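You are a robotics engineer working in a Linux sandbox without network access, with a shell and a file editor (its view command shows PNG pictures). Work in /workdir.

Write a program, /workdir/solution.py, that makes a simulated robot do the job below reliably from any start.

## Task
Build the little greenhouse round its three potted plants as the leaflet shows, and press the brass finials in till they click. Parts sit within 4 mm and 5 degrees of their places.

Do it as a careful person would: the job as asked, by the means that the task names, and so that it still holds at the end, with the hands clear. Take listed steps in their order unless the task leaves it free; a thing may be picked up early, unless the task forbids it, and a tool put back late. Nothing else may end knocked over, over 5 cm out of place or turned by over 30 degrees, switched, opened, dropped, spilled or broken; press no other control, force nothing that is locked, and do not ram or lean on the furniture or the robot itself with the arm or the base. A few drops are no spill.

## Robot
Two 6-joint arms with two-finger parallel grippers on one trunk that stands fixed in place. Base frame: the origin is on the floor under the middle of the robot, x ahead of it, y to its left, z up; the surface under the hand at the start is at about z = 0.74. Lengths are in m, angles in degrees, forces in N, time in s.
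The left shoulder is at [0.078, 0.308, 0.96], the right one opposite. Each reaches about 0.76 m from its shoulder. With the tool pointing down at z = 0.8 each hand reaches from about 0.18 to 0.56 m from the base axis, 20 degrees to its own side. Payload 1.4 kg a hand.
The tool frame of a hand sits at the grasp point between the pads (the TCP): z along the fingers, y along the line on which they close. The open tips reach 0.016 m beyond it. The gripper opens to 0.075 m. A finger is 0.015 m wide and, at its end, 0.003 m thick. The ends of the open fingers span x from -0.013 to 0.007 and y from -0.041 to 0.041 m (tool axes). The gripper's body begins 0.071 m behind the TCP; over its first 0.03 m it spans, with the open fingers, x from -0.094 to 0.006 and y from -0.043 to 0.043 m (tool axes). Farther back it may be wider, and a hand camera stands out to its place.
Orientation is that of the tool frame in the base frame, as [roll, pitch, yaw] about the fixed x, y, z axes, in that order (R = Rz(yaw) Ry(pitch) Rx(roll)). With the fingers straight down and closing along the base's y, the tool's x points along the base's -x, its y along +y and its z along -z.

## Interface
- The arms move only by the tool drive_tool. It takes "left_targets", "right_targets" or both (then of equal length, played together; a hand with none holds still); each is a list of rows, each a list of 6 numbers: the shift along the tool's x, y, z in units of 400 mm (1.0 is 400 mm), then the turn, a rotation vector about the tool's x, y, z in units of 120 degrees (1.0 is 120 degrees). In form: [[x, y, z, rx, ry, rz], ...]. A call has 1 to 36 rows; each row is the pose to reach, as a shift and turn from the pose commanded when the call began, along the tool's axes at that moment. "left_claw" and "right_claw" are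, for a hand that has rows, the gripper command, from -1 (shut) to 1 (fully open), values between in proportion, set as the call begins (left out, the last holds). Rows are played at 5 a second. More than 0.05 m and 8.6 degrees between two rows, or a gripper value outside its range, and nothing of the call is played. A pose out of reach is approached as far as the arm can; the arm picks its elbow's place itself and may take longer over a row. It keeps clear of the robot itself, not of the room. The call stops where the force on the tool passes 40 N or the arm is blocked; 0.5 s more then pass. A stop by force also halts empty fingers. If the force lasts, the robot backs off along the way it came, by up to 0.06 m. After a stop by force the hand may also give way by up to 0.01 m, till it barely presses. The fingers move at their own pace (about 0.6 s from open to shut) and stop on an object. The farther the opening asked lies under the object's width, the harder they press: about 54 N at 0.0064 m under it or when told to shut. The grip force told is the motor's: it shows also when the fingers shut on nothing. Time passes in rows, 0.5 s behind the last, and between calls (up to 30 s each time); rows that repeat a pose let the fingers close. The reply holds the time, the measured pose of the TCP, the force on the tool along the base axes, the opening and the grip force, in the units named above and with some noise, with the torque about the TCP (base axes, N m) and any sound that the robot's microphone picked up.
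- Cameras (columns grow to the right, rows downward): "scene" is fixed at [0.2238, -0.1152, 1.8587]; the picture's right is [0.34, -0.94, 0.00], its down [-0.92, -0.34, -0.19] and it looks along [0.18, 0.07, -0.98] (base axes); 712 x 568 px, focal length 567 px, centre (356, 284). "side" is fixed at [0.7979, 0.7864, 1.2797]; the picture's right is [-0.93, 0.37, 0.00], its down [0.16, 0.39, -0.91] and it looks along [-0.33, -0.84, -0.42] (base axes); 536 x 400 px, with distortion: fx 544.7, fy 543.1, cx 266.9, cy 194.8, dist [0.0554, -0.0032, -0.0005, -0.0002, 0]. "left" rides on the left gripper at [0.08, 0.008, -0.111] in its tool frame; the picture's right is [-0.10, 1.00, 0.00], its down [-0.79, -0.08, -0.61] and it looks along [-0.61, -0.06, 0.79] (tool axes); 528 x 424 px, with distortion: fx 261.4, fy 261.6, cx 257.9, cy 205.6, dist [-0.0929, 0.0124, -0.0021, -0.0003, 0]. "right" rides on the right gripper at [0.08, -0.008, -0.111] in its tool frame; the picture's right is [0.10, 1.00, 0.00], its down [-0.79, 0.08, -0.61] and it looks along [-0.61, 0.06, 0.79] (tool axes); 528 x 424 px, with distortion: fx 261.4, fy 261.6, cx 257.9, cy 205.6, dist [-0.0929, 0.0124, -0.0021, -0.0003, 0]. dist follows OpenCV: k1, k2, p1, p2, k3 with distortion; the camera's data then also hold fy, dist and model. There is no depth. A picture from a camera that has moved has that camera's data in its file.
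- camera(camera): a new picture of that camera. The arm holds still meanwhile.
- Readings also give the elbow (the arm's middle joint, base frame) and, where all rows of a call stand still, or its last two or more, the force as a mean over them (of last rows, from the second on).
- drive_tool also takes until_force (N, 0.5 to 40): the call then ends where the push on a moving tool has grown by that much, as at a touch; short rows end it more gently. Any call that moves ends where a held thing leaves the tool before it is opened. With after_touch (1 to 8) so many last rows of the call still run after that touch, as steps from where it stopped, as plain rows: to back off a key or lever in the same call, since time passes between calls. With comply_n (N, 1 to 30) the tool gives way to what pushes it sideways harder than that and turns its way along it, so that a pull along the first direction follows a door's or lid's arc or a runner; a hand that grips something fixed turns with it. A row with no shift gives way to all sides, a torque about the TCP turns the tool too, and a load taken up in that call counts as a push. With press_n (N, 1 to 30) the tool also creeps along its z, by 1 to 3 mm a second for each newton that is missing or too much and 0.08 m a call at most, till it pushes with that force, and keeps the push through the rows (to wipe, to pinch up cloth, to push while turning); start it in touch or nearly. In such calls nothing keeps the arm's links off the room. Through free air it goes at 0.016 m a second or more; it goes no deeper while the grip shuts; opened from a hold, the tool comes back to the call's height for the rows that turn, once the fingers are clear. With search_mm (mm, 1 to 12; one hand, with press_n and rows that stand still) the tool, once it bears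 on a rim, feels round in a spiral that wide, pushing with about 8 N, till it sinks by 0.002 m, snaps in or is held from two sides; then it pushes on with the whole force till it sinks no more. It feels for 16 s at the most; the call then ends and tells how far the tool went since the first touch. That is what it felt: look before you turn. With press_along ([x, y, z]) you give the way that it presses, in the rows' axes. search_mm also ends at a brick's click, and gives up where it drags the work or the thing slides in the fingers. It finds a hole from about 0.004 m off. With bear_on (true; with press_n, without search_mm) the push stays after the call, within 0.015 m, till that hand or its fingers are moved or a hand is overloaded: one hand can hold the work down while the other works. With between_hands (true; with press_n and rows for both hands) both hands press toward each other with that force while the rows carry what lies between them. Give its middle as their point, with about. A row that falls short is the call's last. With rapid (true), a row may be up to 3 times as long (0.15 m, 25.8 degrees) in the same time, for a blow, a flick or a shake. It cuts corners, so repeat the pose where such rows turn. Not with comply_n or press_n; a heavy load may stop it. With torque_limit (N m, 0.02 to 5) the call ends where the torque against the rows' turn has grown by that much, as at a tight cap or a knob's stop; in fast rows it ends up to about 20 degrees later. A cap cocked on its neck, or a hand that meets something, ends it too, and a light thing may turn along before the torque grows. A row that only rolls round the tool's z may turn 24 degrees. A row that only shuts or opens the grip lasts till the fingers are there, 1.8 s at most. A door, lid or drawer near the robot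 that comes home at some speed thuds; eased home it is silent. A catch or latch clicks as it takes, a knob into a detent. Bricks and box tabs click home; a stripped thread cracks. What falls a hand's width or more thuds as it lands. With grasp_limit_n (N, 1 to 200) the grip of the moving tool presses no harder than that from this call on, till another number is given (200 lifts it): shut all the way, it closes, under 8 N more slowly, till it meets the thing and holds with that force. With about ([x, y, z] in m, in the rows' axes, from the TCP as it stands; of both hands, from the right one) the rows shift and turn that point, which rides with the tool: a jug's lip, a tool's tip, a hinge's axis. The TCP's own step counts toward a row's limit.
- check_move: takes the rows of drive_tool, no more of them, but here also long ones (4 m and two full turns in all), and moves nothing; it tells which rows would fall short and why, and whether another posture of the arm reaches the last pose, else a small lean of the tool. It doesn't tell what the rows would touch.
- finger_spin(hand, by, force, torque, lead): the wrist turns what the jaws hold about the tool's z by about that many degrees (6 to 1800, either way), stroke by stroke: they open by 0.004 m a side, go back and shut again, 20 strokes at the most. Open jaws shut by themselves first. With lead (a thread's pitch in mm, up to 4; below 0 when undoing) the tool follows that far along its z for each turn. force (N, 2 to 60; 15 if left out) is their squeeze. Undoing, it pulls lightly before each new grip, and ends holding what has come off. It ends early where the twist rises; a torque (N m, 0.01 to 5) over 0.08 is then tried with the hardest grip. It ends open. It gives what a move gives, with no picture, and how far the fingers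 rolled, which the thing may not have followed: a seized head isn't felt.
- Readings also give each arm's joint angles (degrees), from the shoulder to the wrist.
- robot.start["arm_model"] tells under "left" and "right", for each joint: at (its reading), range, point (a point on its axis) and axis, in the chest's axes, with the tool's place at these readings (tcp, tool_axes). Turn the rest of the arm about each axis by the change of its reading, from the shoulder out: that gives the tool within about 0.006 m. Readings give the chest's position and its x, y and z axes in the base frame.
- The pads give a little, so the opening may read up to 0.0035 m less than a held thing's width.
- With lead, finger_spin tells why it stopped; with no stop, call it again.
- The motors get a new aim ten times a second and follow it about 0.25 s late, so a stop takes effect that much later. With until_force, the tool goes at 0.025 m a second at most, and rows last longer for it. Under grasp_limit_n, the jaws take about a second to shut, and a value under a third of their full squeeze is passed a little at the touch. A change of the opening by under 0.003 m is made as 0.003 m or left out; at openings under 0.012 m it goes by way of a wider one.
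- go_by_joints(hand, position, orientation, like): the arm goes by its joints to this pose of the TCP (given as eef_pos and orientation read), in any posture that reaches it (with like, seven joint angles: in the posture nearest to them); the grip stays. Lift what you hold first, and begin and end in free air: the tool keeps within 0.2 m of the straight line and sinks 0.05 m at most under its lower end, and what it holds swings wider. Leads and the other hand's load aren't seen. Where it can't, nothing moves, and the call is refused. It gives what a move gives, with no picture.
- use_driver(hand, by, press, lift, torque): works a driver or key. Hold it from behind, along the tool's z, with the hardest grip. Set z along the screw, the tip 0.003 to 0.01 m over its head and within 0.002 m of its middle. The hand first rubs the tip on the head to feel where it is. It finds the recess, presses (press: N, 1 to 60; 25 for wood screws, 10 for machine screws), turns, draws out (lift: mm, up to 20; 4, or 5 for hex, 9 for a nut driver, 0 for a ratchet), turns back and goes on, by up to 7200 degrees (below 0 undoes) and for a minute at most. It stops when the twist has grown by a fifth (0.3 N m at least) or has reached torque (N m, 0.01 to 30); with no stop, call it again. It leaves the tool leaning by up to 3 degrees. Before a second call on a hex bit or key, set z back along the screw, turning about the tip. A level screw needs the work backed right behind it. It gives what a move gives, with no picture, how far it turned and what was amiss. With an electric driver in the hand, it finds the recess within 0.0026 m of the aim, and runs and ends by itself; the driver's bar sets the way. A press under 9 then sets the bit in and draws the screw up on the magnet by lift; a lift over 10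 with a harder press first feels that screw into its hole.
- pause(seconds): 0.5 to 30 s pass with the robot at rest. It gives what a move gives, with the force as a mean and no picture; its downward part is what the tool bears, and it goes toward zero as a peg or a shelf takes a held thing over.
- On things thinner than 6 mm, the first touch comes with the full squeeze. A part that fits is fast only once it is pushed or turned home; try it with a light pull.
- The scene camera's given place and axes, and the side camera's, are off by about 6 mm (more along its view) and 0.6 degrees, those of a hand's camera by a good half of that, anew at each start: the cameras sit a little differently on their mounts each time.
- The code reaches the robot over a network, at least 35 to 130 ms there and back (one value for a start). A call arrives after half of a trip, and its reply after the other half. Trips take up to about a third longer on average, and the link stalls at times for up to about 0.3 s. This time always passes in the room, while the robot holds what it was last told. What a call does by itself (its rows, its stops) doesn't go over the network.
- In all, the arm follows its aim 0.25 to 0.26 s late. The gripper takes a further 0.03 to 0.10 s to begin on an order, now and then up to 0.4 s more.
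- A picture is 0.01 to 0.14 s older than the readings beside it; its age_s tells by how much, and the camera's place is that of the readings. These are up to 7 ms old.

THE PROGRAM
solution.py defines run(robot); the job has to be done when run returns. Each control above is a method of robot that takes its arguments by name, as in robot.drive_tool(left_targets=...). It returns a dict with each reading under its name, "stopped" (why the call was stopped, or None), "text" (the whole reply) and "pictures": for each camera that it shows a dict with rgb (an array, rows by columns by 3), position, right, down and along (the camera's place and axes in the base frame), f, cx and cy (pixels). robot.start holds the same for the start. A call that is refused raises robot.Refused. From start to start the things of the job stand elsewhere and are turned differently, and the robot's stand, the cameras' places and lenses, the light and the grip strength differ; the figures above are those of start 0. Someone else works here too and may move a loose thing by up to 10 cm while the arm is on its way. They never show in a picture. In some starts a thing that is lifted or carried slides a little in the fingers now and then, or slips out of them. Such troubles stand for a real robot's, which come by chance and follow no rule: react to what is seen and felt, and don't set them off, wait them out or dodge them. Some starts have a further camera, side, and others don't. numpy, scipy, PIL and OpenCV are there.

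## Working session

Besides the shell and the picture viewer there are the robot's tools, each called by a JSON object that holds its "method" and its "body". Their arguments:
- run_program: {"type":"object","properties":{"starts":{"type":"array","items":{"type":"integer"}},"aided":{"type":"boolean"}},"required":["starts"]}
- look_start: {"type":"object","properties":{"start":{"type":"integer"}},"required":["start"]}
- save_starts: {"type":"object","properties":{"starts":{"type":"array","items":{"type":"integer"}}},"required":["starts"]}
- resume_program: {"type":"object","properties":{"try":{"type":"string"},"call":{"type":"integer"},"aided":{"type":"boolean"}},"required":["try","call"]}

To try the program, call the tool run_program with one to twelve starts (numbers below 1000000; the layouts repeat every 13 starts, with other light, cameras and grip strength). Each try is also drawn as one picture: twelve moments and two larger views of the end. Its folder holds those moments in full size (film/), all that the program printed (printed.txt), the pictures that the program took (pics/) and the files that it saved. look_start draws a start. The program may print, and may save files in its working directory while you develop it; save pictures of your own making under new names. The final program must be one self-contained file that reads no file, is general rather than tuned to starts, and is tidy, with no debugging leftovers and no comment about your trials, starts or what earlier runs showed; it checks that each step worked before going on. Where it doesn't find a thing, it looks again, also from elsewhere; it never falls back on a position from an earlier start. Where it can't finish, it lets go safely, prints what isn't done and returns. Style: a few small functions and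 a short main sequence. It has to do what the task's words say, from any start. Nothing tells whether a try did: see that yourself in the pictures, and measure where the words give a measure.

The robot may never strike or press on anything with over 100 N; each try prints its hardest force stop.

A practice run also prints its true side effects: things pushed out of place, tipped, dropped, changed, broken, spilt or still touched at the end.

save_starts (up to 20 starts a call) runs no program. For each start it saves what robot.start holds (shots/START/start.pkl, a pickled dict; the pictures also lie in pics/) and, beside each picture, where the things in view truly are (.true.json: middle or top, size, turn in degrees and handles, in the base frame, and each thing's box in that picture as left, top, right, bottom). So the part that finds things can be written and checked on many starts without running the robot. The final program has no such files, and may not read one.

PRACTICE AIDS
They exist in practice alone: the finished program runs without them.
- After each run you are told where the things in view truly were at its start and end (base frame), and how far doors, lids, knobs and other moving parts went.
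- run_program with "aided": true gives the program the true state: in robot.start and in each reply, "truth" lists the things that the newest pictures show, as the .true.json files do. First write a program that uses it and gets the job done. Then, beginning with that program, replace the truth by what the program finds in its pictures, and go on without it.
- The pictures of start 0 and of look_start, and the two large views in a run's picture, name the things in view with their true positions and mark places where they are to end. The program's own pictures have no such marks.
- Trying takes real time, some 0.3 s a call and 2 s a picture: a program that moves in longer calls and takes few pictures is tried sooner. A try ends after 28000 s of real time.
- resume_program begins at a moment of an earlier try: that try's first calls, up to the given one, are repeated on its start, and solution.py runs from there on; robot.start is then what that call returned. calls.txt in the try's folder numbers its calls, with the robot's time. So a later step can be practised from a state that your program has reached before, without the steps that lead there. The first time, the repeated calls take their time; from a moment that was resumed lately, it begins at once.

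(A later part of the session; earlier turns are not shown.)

```bash
cd /workdir && sed -n 150,420p src/h_work.py
```

```text
def astray(arm, T, feet):
    return norm(arm.misses(T, feet)[:, :2]).max()


def sink(arm, T, feet, within, force, caught=0):
    """Lower the held part to a tool pose in short moves. Where it catches, bear on it with a sway, up to this force."""
    least = height_left(arm, T, feet)
    while (left := height_left(arm, T, feet)) > within and caught <= (3 if force else 1) and astray(arm, T, feet) < 0.008:
        step = min(left, 0.003 if caught else 0.008)
        if caught < 2:
            arm.follow(arm.straight(raised(T, left - step - 0.001 - 0.002 * caught), 0.004), free=False)
        else:
            arm.push(force * (caught - 1) / 2, feet, 0.3)
            arm.relax()
        caught = caught + 1 if least - height_left(arm, T, feet) < step / 3 else 0
        least = min(least, height_left(arm, T, feet))
    return left <= within


def see_held(shop, eyes, part):
    """Look at the held part. Gives how far from their supposed places over the base its feet turn out to be."""
    feet = lambda: apply(inv(shop.base.pose) @ part.pose, part.kind.feet)
    before = feet()
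    if not (shop.look(eyes, part) or shop.look(eyes, part)):
        raise Trouble(f"the {part.name} does not show in the hand")
    return norm((feet() - before) * (1, 1, 0.5)).max()


def rise(arm, T):
    """Take the held part straight up to the height of a tool pose."""
    arm.line(raised(arm.body.pose, max(arm.misses(T, arm.held.feet())[:, 2].max(), 0)), 0.005, free=False)


def dip_in(shop, arm, eyes, tool, depth, aside):
    """Line the held part up over an opening and dip it in. False if it meets the rim."""
    part, bite = arm.held, min(depth, 0.005)
    within, sure = (part.kind.leeway, 0.003, 0.022), True
    for _ in range(4):
        feet, T = part.feet(), arm.over(pose(aside) @ tool(depth), HOVER)
        if sure and worst(arm.amiss(T, feet, within)[0]) < 1.3:
            break
        near = norm(arm.misses(T, feet)).max() < 0.005
        if arm.settle(T, feet, within) and near and sure:
            break
        sure = see_held(shop, eyes, part) < 0.0015
    feet, T = part.feet(), tool(depth - bite)
    for more in (0, 0.002, 0.005, 0.009):
        if height_left(arm, T, feet) > bite / 2 and (not more or astray(arm, T, feet) < 0.004):
            arm.dip(more + height_left(arm, T, feet))
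    return astray(arm, T, feet) < 0.004 and sink(arm, T, feet, bite / 2, part.kind.force, 2) and astray(arm, T, feet) < 0.004


def enter(shop, arm, eyes, tool, depth):
    """Get the held part started in its opening. Where it meets the rim, lift it and try a little aside."""
    part, bearing, spread = arm.held, shop.random.uniform(0, 360), 0.002 if arm.shunned else 0.001
    for attempt in range(5):
        aside = turn(Z, bearing + 120 * attempt) @ X * spread * (attempt > 1)
        if all(dip_in(shop, arm, eyes, tool, height, aside) for height in (depth, *part.kind.slots)):
            return True
        rise(arm, tool(depth + HOVER + 0.002))
        part.unsettle(1.5, 2)
        shop.jolt(1.5)
        see_held(shop, eyes, part)
    return False


def lower(shop, arm, eyes, tool, height):
    """Bring a part that has entered its opening down to a height, and see that it has truly got there."""
    part = arm.held
    for _ in range(3):
        sink(arm, tool(height), part.feet(), 0.0012, part.kind.force)
        arm.relax()
        part.unsettle(1.5, 2)
        shop.jolt(1.5)
        shop.look(eyes, part)
        if astray(arm, tool(height), part.feet()) > 0.004:
            return False
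        if (left := height_left(arm, tool(height), part.feet())) < 0.0025:
            return True
    return bool(part.kind.slots) and left < 0.009  # a pane drops the rest of the way; drawn back, it could lift a post out


def guide_in(shop, arm, eyes, tool, depth, drop):
    """Take the held part from over its opening to where it is let go. A pane may turn in the fingers once it runs in its slots."""
    slots = arm.held.kind.slots
    if not enter(shop, arm, eyes, tool, depth):
        return False
    if slots:
        arm.grip(0.0, 15)
    return all(lower(shop, arm, eyes, tool, height) for height in [0.6 * top for top in slots] + [drop])


def highest(shop, arm, T, heights):
    """The tool pose raised by the first of these heights that the arm reaches with room to spare."""
    poses = raised(T, np.array(heights)[:, None])
    q = arm.ik(poses)
    easy = (arm.room(q) > 2) & (shop.gaps(arm, q, arm.opening, shop.standing()) > 0.01)
    return poses[easy.argmax() if easy.any() else -1]


def post_watcher(shop, arm, tool, depth):
    """Bring the other hand's camera to where it adds most to the sight of the held part's feet. Gives the arms to look from."""
    part, other = arm.held, shop.other(arm)
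    points = np.vstack([apply(tool(depth + h) @ part.local, part.kind.feet) for h in (0, 0.012)] + [apply(tool(depth) @ part.local, part.shape.middle)])
    ghosts = arm.bodies + [b for h in (0, depth / 2) for b in arm.ghost(tool(h))] + arm.ghost(tool(0) @ pose(-STANDOFF * Z))
    ghosts += [Body("load", part.shape, None, tool(h) @ part.local) for h in (depth / 2, depth + 0.02)]
    judge = lambda ways: 3 * np.log(shop.blur(arm, tool(depth + HOVER), ways))
    return [arm] + [other] * shop.watch(other, points, ghosts, judge=judge)


def set_in_place(shop, arm, depth, goal, drop):
    """Line the held part up over its place under both cameras, lower it in and let go."""
    part = arm.held
    tool = lambda height: fitting_pose(shop, part, goal, depth, height) @ inv(part.local)
    shop.go(arm, arm.ik(highest(shop, arm, tool(depth), (0.03, 0.022, 0.015))))
    eyes, feet = post_watcher(shop, arm, tool, depth), part.feet()
    part.unsettle(2.5, 3.5)
    see_held(shop, eyes, part)
    if norm(part.feet() - feet).max() > 0.006:
        return
    if not (guide_in(shop, arm, eyes, tool, depth, drop) or clicked(shop, part)):
        rise(arm, tool(depth + 0.015))
        arm.grip(0.0)
        shop.jolt(3)
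        raise Trouble(f"the {part.name} does not go in")
    let_go(shop, arm)
    part.put(shop.base, inv(shop.base.pose) @ fitting_pose(shop, part, goal, depth, 0), doubt(1.5, 1.5))
    shop.jolt(1.5)
    if not (shop.look(eyes, part) or confirm(shop, part)):
        raise Trouble(f"the {part.name} does not show at its place")


def set_down(shop, arm, spot):
    """Lay the held part on a free spot of the mat."""
    part = arm.held
    shop.go(arm, arm.ik(raised(spot, 0.025) @ inv(part.local)))
    part.unsettle(2.5, 3.5)
    part.inspected &= shop.look([arm], part)
    T, middle = spot @ inv(part.local), apply(part.local, part.shape.middle)
    arm.line(raised(T, 0.006), free=False)
    sink(arm, T, middle, 0.001, 0)
    if height_left(arm, T, middle) > 0.007:
        arm.line(raised(T, 0.03), free=False)
        raise Trouble(f"something is in the way of laying the {part.name} down")
    let_go(shop, arm)
    part.put(shop.mat, *lying(part.shape, *apply(part.local, part.shape.middle)[0, :2], (inv(shop.mat.pose) @ spot)[:3, :3]))


def meeting(shop, arm, plan, grip):
    """Joint angles at which an arm offers its part, and those from which the other comes to take it with this grip."""
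    part, other = arm.held, shop.other(arm)
    meetings = plan.meetings(arm, 3000)
    takes = meetings @ part.local @ grip.poses[0]
    poses = [(arm, meetings), (arm, meetings @ pose(-0.05 * Z)), (other, takes), (other, takes @ pose(-0.05 * Z))]
    left = np.min([a.room(a.ik(T)) for a, T in poses], 0)
    costs = np.where(left > 4, 6 * norm(arm.ik(meetings) - arm.q) - np.minimum(left, 25) + 8 * arm.qualms(meetings), np.inf)
    costs += np.maximum(np.degrees(np.max([a.ik(T)[:, 2] for a, T in poses], 0)) - 25, 0)  # the robot holds a tightly folded arm back
    if part.name in POTS:
        costs += 200 * (1 - (meetings @ part.local)[:, 2, 2])
    for i in best_few(costs, 60):
        q = np.array([a.ik(T[i]) for a, T in poses])
        gaps = shop.gaps(arm, q[:2], arm.opening, shop.standing()), shop.gaps(other, q[2:], 0.03, shop.standing())
        if np.min(gaps) > 0.025 and shop.gaps(other, q[2:], 0.03, arm.ghost(meetings[i])).min() > 0.008:
            return q[0], q[3]
    raise Trouble("the hands find no place to meet")


def hand_over(shop, arm, plan, grip):
    """Pass the held part to the other hand."""
    part, other = arm.held, shop.other(arm)
    offer, approach = meeting(shop, arm, plan, grip)
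    shop.go(arm, offer)
    shop.go(other, approach, grip.opening()[0])
    part.unsettle(2.5, 3.5)
    shop.look([other, arm], part)
    reach_round(shop, other, part, grip, -other.body.pose[:3, 2], [other, arm])
    if not shut(shop, other, grip):
        raise Trouble(f"the {other.hand} hand has missed the {part.name}")
    opening, arm.held = min(part.width + 0.016, OPEN), None
    attach(other, part, grip)
    arm.grip(opening)
    arm.line(arm.body.pose @ pose(-0.05 * Z))
    shop.park(arm)


def clamps(ridge, finial):
    """Grips on the ridge with one finger under its end and the other over the finial that stands in it, and the way out."""
    end = np.sign(apply(inv(ridge.pose), finial.middle())[0, 1])
    yaw, dip, flip = np.array(list(itertools.product(np.arange(0, 360, 7.5), (4, 8, 12, 17), (-90, 90)))).T
    R = turn(Z, yaw) @ turn(Y, 90 + dip) @ turn(Z, flip)
    edge = 1 / np.maximum(np.abs(np.cos(np.radians(yaw))) / 6, np.abs(np.sin(np.radians(yaw))) / 9)
    square = np.degrees(edge / 44)  # the dip at which the lower pad, on the ridge's edge, faces the finial's tip
    poses = pose(mm(0, 76.5 * end, 21.5), R) @ pose(np.outer(0.004 - TIP[0, 2] + dip / 10000, Z))
    ways = unit(end * Y - poses[:, :3, 2] * (1, 1, 0)) @ ridge.pose[:3, :3].T
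    return Grips(poses, np.full(len(R), 0.045), ((dip - 0.8 * square) / 6) ** 2), ways


def clinch(shop, finial):
    """Press a finial home between the fingers. A push from above alone would tip the ridge, whose end overhangs."""
    ridge = next(p for p in shop.parts if p.name == "ridge")
    grips, ways = clamps(ridge, finial)
    passage = [ways * distance for distance in (0, 0.012, STANDOFF, 0.05)]
    costs = np.array([ease_along(arm, ridge.pose @ grips.poses, passage, grips.opening(), shop.standing(), np.zeros(len(grips)))
                      for arm in shop.arms]) + grips.costs
    if not np.isfinite(costs.min()):
        raise Trouble("neither hand can press the finial")
    side, i = np.unravel_index(costs.argmin(), costs.shape)
    arm, grip, way = shop.arms[side], grips[i], ways[i]
    shop.go(arm, arm.ik(pose(0.05 * way) @ ridge.pose @ grip.poses[0]), grip.opening()[0])
    shop.look([arm], ridge)
    try:
        reach_round(shop, arm, ridge, grip, way, [arm])
        arm.relax()
        before = arm.body.pose
        for force in (30, 200):
            if not clicked(shop, finial):
                arm.grip(0.0, force)
        lacking = 0.0 if clicked(shop, finial) else grip.widths[0] - arm.opening
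        if lacking < 0.0014 and (height_left(arm, before, PADS) > 0.0008 or not clicked(shop, finial)):
            arm.push(5, PADS)  # shutting may have raised the ridge off its seat
        arm.relax()
        arm.grip(grip.opening()[0])
    finally:
        arm.line(pose(0.05 * way) @ ridge.pose @ grip.poses[0], 0.007)
    shop.jolt(1.5)
    if lacking > 0.008:
        shop.forget(finial)
    elif lacking >= 0.0014:  # on its head it sinks in deeper
        finial.turn_over()
    if not clicked(shop, finial):
        raise Trouble("the finial has not clicked")


# ---------------------------------------------------------------- sliding the mat, so that the arms reach the far side of the kit

# A rack by which the mat is drawn, the point about which it then swings, and how near the rack may come to the robot.
HANDLE, PIVOT, NEAREST = mm(-105, 200, 3.5), mm(-35, -515, 0), 0.32


def lay_aside(shop):
    """Lay on the mat what a hand holds. True if both hands are empty already."""
    if not (arm := shop.holder()):
        return True
    set_down(shop, arm, Plan(shop, arm.held, np.eye(4), 0).refuge(arm))


def handle_grip(shop, arm, goal):
    """The tool pose on the mat with which the fingers straddle the handle best, both here and with the mat at the goal."""
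    yaw, lean = np.array(list(itertools.product((90, -90), (0, -12, 12, -24, 24)))).T
    poses = pose(HANDLE, turn(Z, yaw) @ turn(Y, 180 + lean)) @ pose(-TIP[0])
    costs = ease_along(arm, shop.mat.pose @ poses, [0.002 * Z, 0.03 * Z, 0.06 * Z], 0.036, shop.standing(), np.zeros(len(poses)))
    costs += ease_along(arm, goal @ poses, [0 * Z, 0.06 * Z], 0.036, [], np.zeros(len(poses))) + np.abs(lean) / 24
    house = [p for p in shop.parts if p.home is not None]
    for mat in (shop.mat.pose, goal):
        balls = carried(shop.mat.pose @ inv(mat), arm.balls(arm.ik(mat @ poses), 0.036)[0])
        costs += 150 * (0.04 - clearance(balls, house, 0.04))
    if not np.isfinite(costs.min()):
        raise Trouble("the mat can't be taken by its rack")
    return poses[costs.argmin()]


def drag(arm, goal):
    """Bring a hand that draws a load to a pose in short strokes, easing its weight and leaning in more till it yields."""
    start, force = arm.body.pose, 6
    way = arm.misses(goal, TIP)[0] * (1, 1, 0)
    gone = lambda: -arm.misses(start, TIP)[0] @ unit(way)
    while (before := gone()) < norm(way) - 0.003 and force < 21:
        stroke = min(0.012, norm(way) - before)
        T = start @ nudge(twist_of(inv(start) @ goal) * (before + stroke) / norm(way))
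        heading = unit(arm.misses(T, TIP)[0] * (1, 1, 0) + (0.024 - stroke) * unit(way))
        arm.line(T, 0.004, False, arm.torques(force * heading + 7 * Z, TIP))
```

```bash
cd /workdir && sed -n 420,615p src/h_work.py; cat src/i_main.py; cat dev/q45.py; ls runs/046_start111/pics | tail -n 130 | tr '\n' ' '
```

```text
        arm.line(T, 0.004, False, arm.torques(force * heading + 7 * Z, TIP))
        force += 2 * (gone() - before < stroke / 2) - (gone() - before > stroke + 0.003)


def lies_at(shop, goal):
    return norm(apply(goal, HANDLE) - apply(shop.mat.pose, HANDLE))[0] < 0.012


def slide(shop, goal):
    """Have one go at sliding the mat to a pose."""
    arm = shop.arms[0]
    grip = handle_grip(shop, arm, goal)
    T = shop.mat.pose @ grip
    shop.go(arm, arm.ik(raised(T, 0.06)), 0.036)
    try:
        for height in (0.025, 0.012, 0):
            shop.look([arm])
            arm.line(raised(T, height))
            arm.settle(raised(T, height), PADS, (0.002, 0.002 if height else 0.0015, 0.035), 6)
        arm.grip(0.0)
        if not 0.015 < arm.opening < 0.022:
            raise Trouble("the fingers have missed the rack")
        held, goal = inv(arm.body.pose) @ shop.mat.pose, raised(goal, height_left(arm, T, TIP))
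        try:
            drag(arm, goal @ grip)
            arm.relax()
        finally:
            (x, y, _), (ahead, aside, _) = apply(arm.body.pose @ held, HANDLE)[0], (arm.body.pose @ held)[:3, 0]
            shop.mat.put(None, pose((x, y, MAT_TOP), turn(Z, np.degrees(np.arctan2(aside, ahead)))) @ pose(-HANDLE * (1, 1, 0)))
    finally:
        arm.grip(0.036)
        arm.line(raised(arm.body.pose, 0.06))


def stands(shop):
    """The mat's pose as it lay at first, and drawn near."""
    home = pose(-0.007 * X) @ shop.room.pose
    swing = np.degrees(max(apply(home, HANDLE)[0, 0] - NEAREST, 0) / (HANDLE - PIVOT)[1])
    return home, home @ pose(PIVOT, turn(Z, swing)) @ pose(-PIVOT)


def move_mat(shop, goal):
    """Get the mat to a pose. Parts that it would sweep off the table are lifted onto it first."""
    def advance():
        if not lay_aside(shop):
            return False
        take_stock(shop)
        if lies_at(shop, goal):
            return True
        middles = {p: apply(p.local, p.shape.middle)[0] for p in shop.parts if p.parent is shop.mat}
        beside = [p for p, middle in middles.items() if margin(middle) < 0.01 and middle[0] < 0.1]
        if beside and goal[0, 3] < shop.mat.pose[0, 3]:
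            pick(shop, *Plan(shop, beside[0], np.eye(4), 0).easiest_grip())
        else:
            slide(shop, goal)

    return lies_at(shop, goal) or persist(shop, advance, 24)


# ---------------------------------------------------------------- the steps of the leaflet

def persist(shop, work, tries):
    """Repeat some work, whatever goes wrong in it, till it says that it is done."""
    for arm in shop.arms:
        arm.shunned.clear()
    for _ in range(tries):
        try:
            if work():
                return True
        except (Trouble, ValueError, IndexError) as trouble:
            print(f"A setback: {trouble}.")
            for arm in shop.arms:
                arm.shunned.append(arm.body.pose)
    return False


def pick(shop, cost, part, *first):
    if shop.holder():
        raise Trouble("a hand is not free")
    if not np.isfinite(cost):
        shop.forget(part)
        raise Trouble(f"no grip on the {part.name} will do")
    take(shop, part, *first)


def open_steps(shop):
    homes = [part.home[:3, 3] for part in shop.parts if part.home is not None]
    return [step for step in STEPS if not any(norm(step[1][:3, 3] - home) < 0.001 for home in homes)]


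class Step:
    """A step of the leaflet: a part of some name is to go to a place on the base."""

    def __init__(self, shop, name, place, depth):
        self.shop, self.name, self.place, self.depth = shop, name, place, depth / 1000
        self.searches = self.slides = self.goes = 0

    def plan(self, part):
        return Plan(self.shop, part, self.place, self.depth)

    def best_pick(self):
        """How to take up the part that is easiest to build in. One that sits badly at the place comes first."""
        parts = spare(self.shop, self.name)
        parts = [part for part in parts if part.parent is self.shop.base] or parts
        return min((self.plan(part).first_grip() for part in parts), key=lambda first: first[0])

    def best_stand(self):
        """Where the mat should lie: near for the posts and panes, and later where it is unless the step gets much easier."""
        mat, (home, near) = self.shop.mat, stands(self.shop)
        if self.name in POTS or self.name in ("post", "wide", "narrow"):
            return mat.local if self.name in POTS else near
        here, there, cost = mat.local, home if lies_at(self.shop, near) else near, self.best_pick()[0]
        if cost < SLIDING:
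            return here
        mat.local = there
        try:
            return there if self.best_pick()[0] + SLIDING < cost else here
        finally:
            mat.local = here

    def fetch(self):
        shop = self.shop
        take_stock(shop, self.name)
        if found := self.sitting():
            confirm(shop, found[0])
        if not spare(shop, self.name):
            self.searches += 1
            raise (Trouble if self.searches < 3 else GivingUp)(f"no {self.name} is in sight")
        if self.sitting():
            return
        if self.slides < 2 and not lies_at(shop, stand := self.best_stand()):
            self.slides += 1
            move_mat(shop, stand)
        pick(shop, *self.best_pick())

    def carry_on(self, arm):
        """Take the held part one stage nearer to its place. A ridge that keeps failing may have its notches on top."""
        if self.name == "ridge" and self.goes == 3:
            arm.held.turn_over()
            self.goes = 0
        plan = self.plan(arm.held)
        _, what, how = plan.onward(arm, held_grip(arm))[0]
        if what == "place":
            self.goes += 1
            set_in_place(self.shop, arm, self.depth, *how)
        elif what == "pass":
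            hand_over(self.shop, arm, plan, how)
        elif what or not arm.held.kind.slots:
            set_down(self.shop, arm, how if what else plan.refuge(arm))
        else:
            raise Trouble(f"no way on is found for the {self.name} pane")

    def sitting(self):
        """The part that has been seen to sit at the place, if there is one, and which way round it does."""
        for part, goal in itertools.product(spare(self.shop, self.name), self.place @ KINDS[self.name].turns):
            if part.parent is self.shop.base and off_place(part, goal) < (0.008 if self.name == "finial" else 0.0036):
                return part, goal

    def advance(self):
        """Do the next thing that is called for. True once the part is built in, or an earlier step is open again."""
        if open_steps(self.shop)[0][1] is not self.place:
            return True
        if arm := self.shop.holder():
            self.carry_on(arm) if arm.held.name == self.name else lay_aside(self.shop)
        elif not self.sitting():
            self.fetch()
        if not self.sitting():
            return False
        part, goal = self.sitting()
        if self.name == "finial" and not clicked(self.shop, part):
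            clinch(self.shop, part)
        part.home = goal
        return True

    def do(self):
        self.shop.berths[len(RACKED):], self.shop.heard = [(self.name, self.shop.base, self.place)], ""
        if not persist(self.shop, self.advance, 24):
            raise GivingUp(f"the {self.name} can't be built in")


def build(shop):
    """Take the steps in order, put the mat back, and make good what has come off meanwhile."""
    for _ in range(len(STEPS) + 5):
        if not open_steps(shop):
            move_mat(shop, stands(shop)[0])
            persist(shop, lambda: take_stock(shop) or True, 3)
        if not open_steps(shop):
            return
        Step(shop, *open_steps(shop)[0]).do()


def stand_down(shop):
    """Lay down whatever is still held, put the mat back, and take the hands away."""
    if persist(shop, lambda: lay_aside(shop), 5) and not move_mat(shop, stands(shop)[0]):
        print("The mat is not back at its place.")
    persist(shop, lambda: shop.clear_away() or True, 4)


def run(robot):
    shop = Shop(robot)
    try:
        survey(shop)
        build(shop)
    except (Trouble, GivingUp) as reason:
        print(f"Stopped: {reason}.")
    finally:
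        stand_down(shop)
        left = [name for name, _, _ in open_steps(shop)]
        print(f"Not built in: {', '.join(left)}." if left else "The greenhouse is built.")
import cv2,glob,sys,numpy as np
d=glob.glob(f'runs/{sys.argv[1]}*')[0]; tiles=[]
pics=sorted([f for f in glob.glob(d+'/pics/*.png') if not f.split('/')[-1].startswith('000')],key=lambda f:int(f.split('/')[-1].split('_')[0]))
cams=[int(l.split()[0]) for l in open(d+'/calls.txt') if l.split()[-1]=='camera' or ' camera' in l]
print(len(pics),len(cams))
for n in sys.argv[2:]:
    f=pics[cams.index(int(n))]
    im=cv2.resize(cv2.imread(f),(528,424)); cv2.putText(im,n+' '+f.split('/')[-1][:-4],(4,20),0,.7,(0,255,255),2); tiles.append(im)
while len(tiles)%3: tiles.append(0*tiles[0])
cv2.imwrite('/tmp/a.jpg',np.vstack([np.hstack(tiles[i:i+3]) for i in range(0,len(tiles),3)]),[1,88])
752_left.json 752_left.png 755_right.json 755_right.png 756_left.json 756_left.png 762_scene.json 762_scene.png 765_right.json 765_right.png 767_right.json 767_right.png 769_right.json 769_right.png 777_right.json 777_right.png 778_left.json 778_left.png 788_right.json 788_right.png 789_left.json 789_left.png 793_right.json 793_right.png 794_left.json 794_left.png 797_right.json 797_right.png 798_left.json 798_left.png 804_scene.json 804_scene.png 807_left.json 807_left.png 809_left.json 809_left.png 811_left.json 811_left.png 813_left.json 813_left.png 821_left.json 821_left.png 822_right.json 822_right.png 831_left.json 831_left.png 832_right.json 832_right.png 840_left.json 840_left.png 841_right.json 841_right.png 844_left.json 844_left.png 845_right.json 845_right.png 852_scene.json 852_scene.png 855_right.json 855_right.png 857_right.json 857_right.png 859_right.json 859_right.png 869_right.json 869_right.png 870_left.json 870_left.png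 875_right.json 875_right.png 876_left.json 876_left.png 885_right.json 885_right.png 886_left.json 886_left.png 889_right.json 889_right.png 890_left.json 890_left.png 895_scene.json 895_scene.png 898_right.json 898_right.png 901_scene.json 901_scene.png 904_right.json 904_right.png 906_right.json 906_right.png 908_right.json 908_right.png 920_right.json 920_right.png 921_left.json 921_left.png 928_right.json 928_right.png 929_left.json 929_left.png 935_right.json 935_right.png 936_left.json 936_left.png 951_right.json 951_right.png 952_left.json 952_left.png 955_right.json 955_right.png 956_left.json 956_left.png 960_right.json 960_right.png 961_left.json 961_left.png 964_right.json 964_right.png 966_right.json 966_right.png 968_right.json 968_right.png 983_scene.json 983_scene.png 988_left.json 988_left.png 990_left.json 990_left.png 992_left.json 992_left.png 
```

```bash
cd /workdir && grep -n camera runs/046_start111/calls.txt | awk '$1+0>980' | awk '{printf "%s %s | ", $1,$2}' ; echo; ls runs/046_start111/pics/*.png | xargs -n1 basename | sort -n | awk '$1+0>980' | tr '\n' ' '; echo; sed -n 1,150p src/h_work.py
```

```text
984:984 1672.0 | 987:987 1682.0 | 988:988 1683.3 | 991:991 1689.8 | 992:992 1689.9 | 995:995 1694.8 | 996:996 1694.9 | 999:999 1700.5 | 1000:1000 1700.7 | 1003:1003 1708.2 | 1004:1004 1708.7 | 1007:1007 1715.1 | 1008:1008 1715.9 | 1011:1011 1720.7 | 1012:1012 1721.6 | 1015:1015 1727.9 | 1016:1016 1728.8 | 1019:1019 1733.8 | 1020:1020 1734.8 | 1023:1023 1740.4 | 1024:1024 1741.1 | 1027:1027 1746.2 | 1028:1028 1747.1 | 1031:1031 1753.6 | 1032:1032 1754.4 | 1035:1035 1760.7 | 1036:1036 1760.9 | 1039:1039 1770.3 | 1040:1040 1770.4 | 1043:1043 1776.4 | 1044:1044 1776.6 | 1047:1047 1782.5 | 1048:1048 1782.8 | 1051:1051 1787.7 | 1052:1052 1787.9 | 1055:1055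 1795.0 | 1056:1056 1795.9 | 1059:1059 1800.6 | 1060:1060 1801.6 | 1063:1063 1807.3 | 1064:1064 1808.3 | 1069:1069 1820.9 | 1070:1070 1822.0 | 1073:1073 1827.4 | 1074:1074 1828.3 | 1077:1077 1835.4 | 1078:1078 1836.3 | 1081:1081 1841.5 | 1082:1082 1842.2 | 1085:1085 1847.0 | 1086:1086 1847.4 | 1089:1089 1853.3 | 1092:1092 1863.7 | 1095:1095 1871.2 | 1098:1098 1881.6 | 1100:1100 1883.8 | 1102:1102 1886.1 | 1104:1104 1888.5 | 1113:1113 1905.4 | 1114:1114 1905.4 | 1120:1120 1916.6 | 1121:1121 1916.7 | 1125:1125 1921.6 | 1126:1126 1921.7 | 1139:1139 1941.7 | 1140:1140 1941.7 | 1148:1148 1955.9 | 1149:1149 1956.0 | 1157:1157 1969.7 | 1158:1158 1969.8 | 1166:1166 1984.2 | 1167:1167 1984.2 | 1182:1182 2006.5 | 1183:1183 2006.5 | 1191:1191 2020.6 | 1192:1192 2020.7 | 1200:1200 2035.0 | 1201:1201 2035.1 | 1209:1209 2053.9 | 1210:1210 2053.9 | 1212:1212 2056.0 | 1213:1213 2056.1 | 1215:1215 2057.9 | 1216:1216 2058.0 | 1227:1227 2087.3 | 1228:1228 2087.3 | 1230:1230 2090.6 | 1231:1231 2090.6 | 1233:1233 2093.7 | 1234:1234 2093.7 | 1246:1246 2120.3 | 1247:1247 2120.4 | 1251:1251 2125.3 | 1252:1252 2125.4 | 1269:1269 2153.0 | 1270:1270 2153.0 | 1287:1287 2184.2 | 1288:1288 2184.2 | 1305:1305 2215.6 | 1306:1306 2215.6 | 1314:1314 2236.8 | 1321:1321 2248.3 | 1328:1328 2259.0 | 1335:1335 2270.0 | 1342:1342 2279.9 | 1349:1349 2291.8 | 1357:1357 2303.0 | 1364:1364 2313.8 | 1371:1371 2328.2 | 1378:1378 2343.0 | 1385:1385 2353.6 | 1392:1392 2364.8 | 1399:1399 2374.9 | 1406:1406 2385.7 | 1413:1413 2395.3 | 1420:1420 2409.5 | 1427:1427 2422.3 | 1434:1434 2434.2 | 1441:1441 2446.2 | 1448:1448 2455.9 | 1455:1455 2468.7 | 
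983_scene.png 988_left.png 990_left.png 992_left.png 1004_left.png 1005_right.png 1009_left.png 1010_right.png 1014_left.png 1015_right.png 1018_left.png 1019_right.png 1022_left.png 1025_left.png 1028_left.png 1031_left.png 1032_left.png 1038_scene.png 1041_right.png 1042_right.png 1045_left.png 1046_left.png 1049_left.png 1050_left.png 1053_left.png 1054_left.png 1057_left.png 1058_left.png 1061_left.png 1062_left.png 1065_left.png 1066_left.png 1069_right.png 1070_right.png 1073_right.png 1074_right.png 1077_right.png 1078_right.png 1081_right.png 1082_right.png 1085_right.png 1086_right.png 1090_right.png 1091_right.png 1094_left.png 1095_left.png 1098_left.png 1099_left.png 1102_left.png 1103_left.png 1106_left.png 1107_left.png 1110_left.png 1111_left.png 1114_left.png 1115_left.png 1118_right.png 1119_right.png 1124_right.png 1125_right.png 1128_right.png 1129_right.png 1132_right.png 1133_right.png 1136_right.png 1137_right.png 1140_right.png 1141_right.png 1144_scene.png 1147_left.png 1150_scene.png 1153_left.png 1155_left.png 1157_left.png 1159_left.png 1168_left.png 1169_right.png 1175_left.png 1176_right.png 1180_left.png 1181_right.png 1194_left.png 1195_right.png 1203_left.png 1204_right.png 1212_left.png 1213_right.png 1222_left.png 1223_right.png 1238_left.png 1239_right.png 1247_left.png 1248_right.png 1256_left.png 1257_right.png 1265_right.png 1266_left.png 1268_right.png 1269_left.png 1271_right.png 1272_left.png 1284_left.png 1285_right.png 1287_left.png 1288_right.png 1290_left.png 1291_right.png 1303_left.png 1304_right.png 1308_left.png 1309_right.png 1326_left.png 1327_right.png 1344_left.png 1345_right.png 1363_left.png 1364_right.png 1372_left.png 1379_left.png 1386_left.png 1393_left.png 1400_left.png 1407_left.png 1415_left.png 1423_left.png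 1430_left.png 1437_left.png 1444_left.png 1451_left.png 1458_left.png 1465_left.png 1472_left.png 1479_left.png 1486_left.png 1494_left.png 1501_left.png 1508_left.png 1515_left.png 


# ---------------------------------------------------------------- taking, passing and setting parts

HOVER = 0.007


def raised(T, height):
    return pose(height * Z) @ T


def held_grip(arm):
    return Grips(inv(arm.held.local)[None], np.array([arm.held.width]), np.zeros(1))


def attach(arm, part, grip):
    """Hang a part on the hand that has shut on it. The pads centre it and turn it square."""
    slip = twist_of(inv(arm.body.pose) @ part.pose @ grip.poses[0]) * (1, 0, 1, 0, 1, 0)
    part.put(arm.body, nudge(slip) @ inv(grip.poses[0]), doubt(1.2, 1.5))
    arm.held, part.width, part.home, part.plain = part, grip.widths[0], None, 0.0


def straddle(shop, part, grip):
    """A grip set off a little where a finger would come close to what is beside the part. For a finial, which the pads
    turn square, it may also be turned and opened less."""
    T, count = part.pose @ grip.poses[0], 5 if part.tiny else 1
    shift, yaw, less = np.array(list(itertools.product(range(-5, 6), (0, -8, 8, -16, 16)[:count], (0, 2.5, 5)[:count]))).T
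    poses = pose(apply(T, PADS), turn(Z, yaw)) @ pose(-apply(T, PADS)) @ T @ pose(np.outer(shift / 1000, Y))
    gaps = 1000 * clearance(hand_balls(raised(poses, 0.003), grip.opening() - less / 1000), shop.standing(but=part), 0.004)
    slack = 500 * grip.spread + 2.5 - less / 2 - np.abs(shift) - np.abs(yaw) / 10
    i = (np.minimum(gaps, slack) + 0.2 * slack).argmax()
    return Grips(inv(part.pose) @ poses[i:i + 1], grip.widths, grip.costs, grip.spread - less[i] / 1000)


def last_halt(shop, part, grip, way):
    """How far short of a grip the fingers can still be lined up without catching on what stands beside the part."""
    distances = mm(12, 18, 24)
    poses = pose(distances[:, None, None] * way) @ part.pose @ grip.poses[0] @ pose(mm((0, -6, 0), (0, 0, 0), (0, 6, 0)))
    return distances[(clearance(hand_balls(poses, grip.opening()[0]), shop.standing(but=part)).min(1) > 0.003).argmax()]


def reach_round(shop, arm, part, grip, way, eyes, halt=0.012):
    """Bring the open fingers round a part, looking again at each stage."""
    target = lambda distance: pose(distance * way) @ part.pose @ grip.poses[0]

    def approach(distance, pace):
        if arm.room(arm.ik(target(distance))) < 0 or not arm.line(target(distance), pace):
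            raise Trouble(f"the {part.name} is out of reach")

    for distance in (STANDOFF, halt):
        for _ in range(2):
            approach(distance, 0.01)
            if not shop.look(eyes, part) and part.due > 25 and distance == STANDOFF and part.hangs_on(shop.mat):
                raise Trouble(f"the {part.name} no longer shows")
            miss = norm(arm.misses(target(distance), PADS))[0]
            if miss > 0.025:
                part.inspected = False
                raise Trouble(f"the {part.name} has moved")
            if miss < 0.004:
                break
    arm.settle(target(halt), PADS, (max(grip.spread / 2 - 0.0048, 0.0012), 0.004, 0.06), 6)
    approach(0, 0.004)
    arm.settle(target(0), PADS, (0.0012, 0.0018, 0.035), 3 if part.tiny else 14)
    if norm(arm.misses(target(0), PADS))[0] > 0.004:
        part.inspected = False
        raise Trouble(f"the fingers do not get round the {part.name}")
    if part.tiny and arm.force[2] > 4.5:  # fingertips that bear on the mat would stick to it as they shut
        arm.line(raised(target(0), height_left(arm, target(0), PADS) + 0.0006), free=False)


def shut(shop, arm, grip):
    """Shut the fingers. If what they meet is not as wide as it should be, open them again and say False."""
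    width = grip.widths[0]
    arm.grip(0.0)
    if max(width - 0.004, 0.0009) < arm.opening < width + 0.003:
        return True
    arm.grip(max(grip.opening()[0], min(arm.opening + 0.01, OPEN)))
    shop.draw_off(arm)
    return False


def lift(shop, arm, start):
    """Draw the held part straight up from a tool pose. If it jams in its rack, set it back rather than drag the rack along."""
    part, T, aside = arm.held, highest(shop, arm, start, (0.05, 0.04, 0.032)), 0 * Z
    for _ in range(3):
        arm.follow(arm.ik(pose(aside + np.linspace(0 * Z, (T - start)[:3, 3], 8)) @ start))
        miss = arm.misses(T, PADS)[0]
        if miss[2] < (0.024 if part.name in LOOSE else 0.014):
            return
        aside = aside + miss * (1, 1, 0)
    arm.line(start, 0.005, free=False)
    let_go(shop, arm)
    part.unsettle(5, 4)
    raise Trouble(f"the {part.name} is stuck")


def take(shop, part, arm, grip, way):
    """Pick a part up, unless it turns out to lie so differently that the grip has to be chosen anew."""
    opening, before = grip.opening()[0], part.pose
    starts = arm.ik(pose(np.array([[0.03], [0.015], [0]]) * unit(way + Z) + STANDOFF * way) @ part.pose @ grip.poses[0])
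    gaps = np.where(arm.room(starts) > 2, shop.gaps(arm, starts, opening, shop.standing()), -1)
    shop.go(arm, starts[np.minimum(gaps, 0.015).argmax()], opening)
    if not (shop.look([arm], part) or shop.look([arm], part)):
        shop.forget(part)
        raise Trouble(f"the {part.name} is not where it was seen")
    if norm(apply(part.pose, part.kind.feet) - apply(before, part.kind.feet)).max() > (0.005 if part.tiny else 0.008):
        return
    fitted = straddle(shop, part, grip)
    if fitted.spread < grip.spread:
        arm.grip(fitted.opening()[0])
    reach_round(shop, arm, part, fitted, way, [arm], last_halt(shop, part, fitted, way))
    start = arm.body.pose
    if not shut(shop, arm, fitted):
        shop.forget(part)
        raise Trouble(f"the fingers have missed the {part.name}")
    attach(arm, part, grip)
    lift(shop, arm, start)


def let_go(shop, arm):
    part, arm.held = arm.held, None
    arm.relax()
    arm.grip(min(part.width + 0.011, OPEN))
    part.put(shop.mat, inv(shop.mat.pose) @ part.pose, doubt(1.5, 2))
    shop.draw_off(arm)


def fitting_pose(shop, part, goal, depth, height):
    """The pose of a part at some height over its goal on the base, moved as the parts that take it are moved from their places."""
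    mates = [p for p in shop.parts if p.home is not None and p.name not in POTS]
    feet, shifts = apply(raised(goal, height), part.kind.feet), []
    for foot, entry in zip(feet, apply(raised(goal, depth), part.kind.feet)):
        gaps = [m.shape.distance(apply(inv(m.home), entry))[0] for m in mates]
        mate = mates[np.argmin(gaps)] if min(gaps, default=1) < 0.012 else None
        shifts.append(apply(mate.local @ inv(mate.home), foot)[0] - foot if mate else 0 * foot)
    middle, shifts = feet.mean(0), np.array(shifts)
    levers = np.cross(np.eye(3), (feet - middle)[:, None]).transpose(0, 2, 1).reshape(-1, 3)
    tilt = np.linalg.solve(levers.T @ levers + 1e-4 * np.eye(3), levers.T @ shifts.ravel())
    return shop.base.pose @ pose(middle + shifts.mean(0), rot(tilt)) @ pose(-middle) @ raised(goal, height)


def clicked(shop, part):
    return part.name == "finial" and ("snap" in shop.heard or "click" in shop.heard)


def height_left(arm, T, feet):
    return -arm.misses(T, feet)[:, 2].min()


def astray(arm, T, feet):
```

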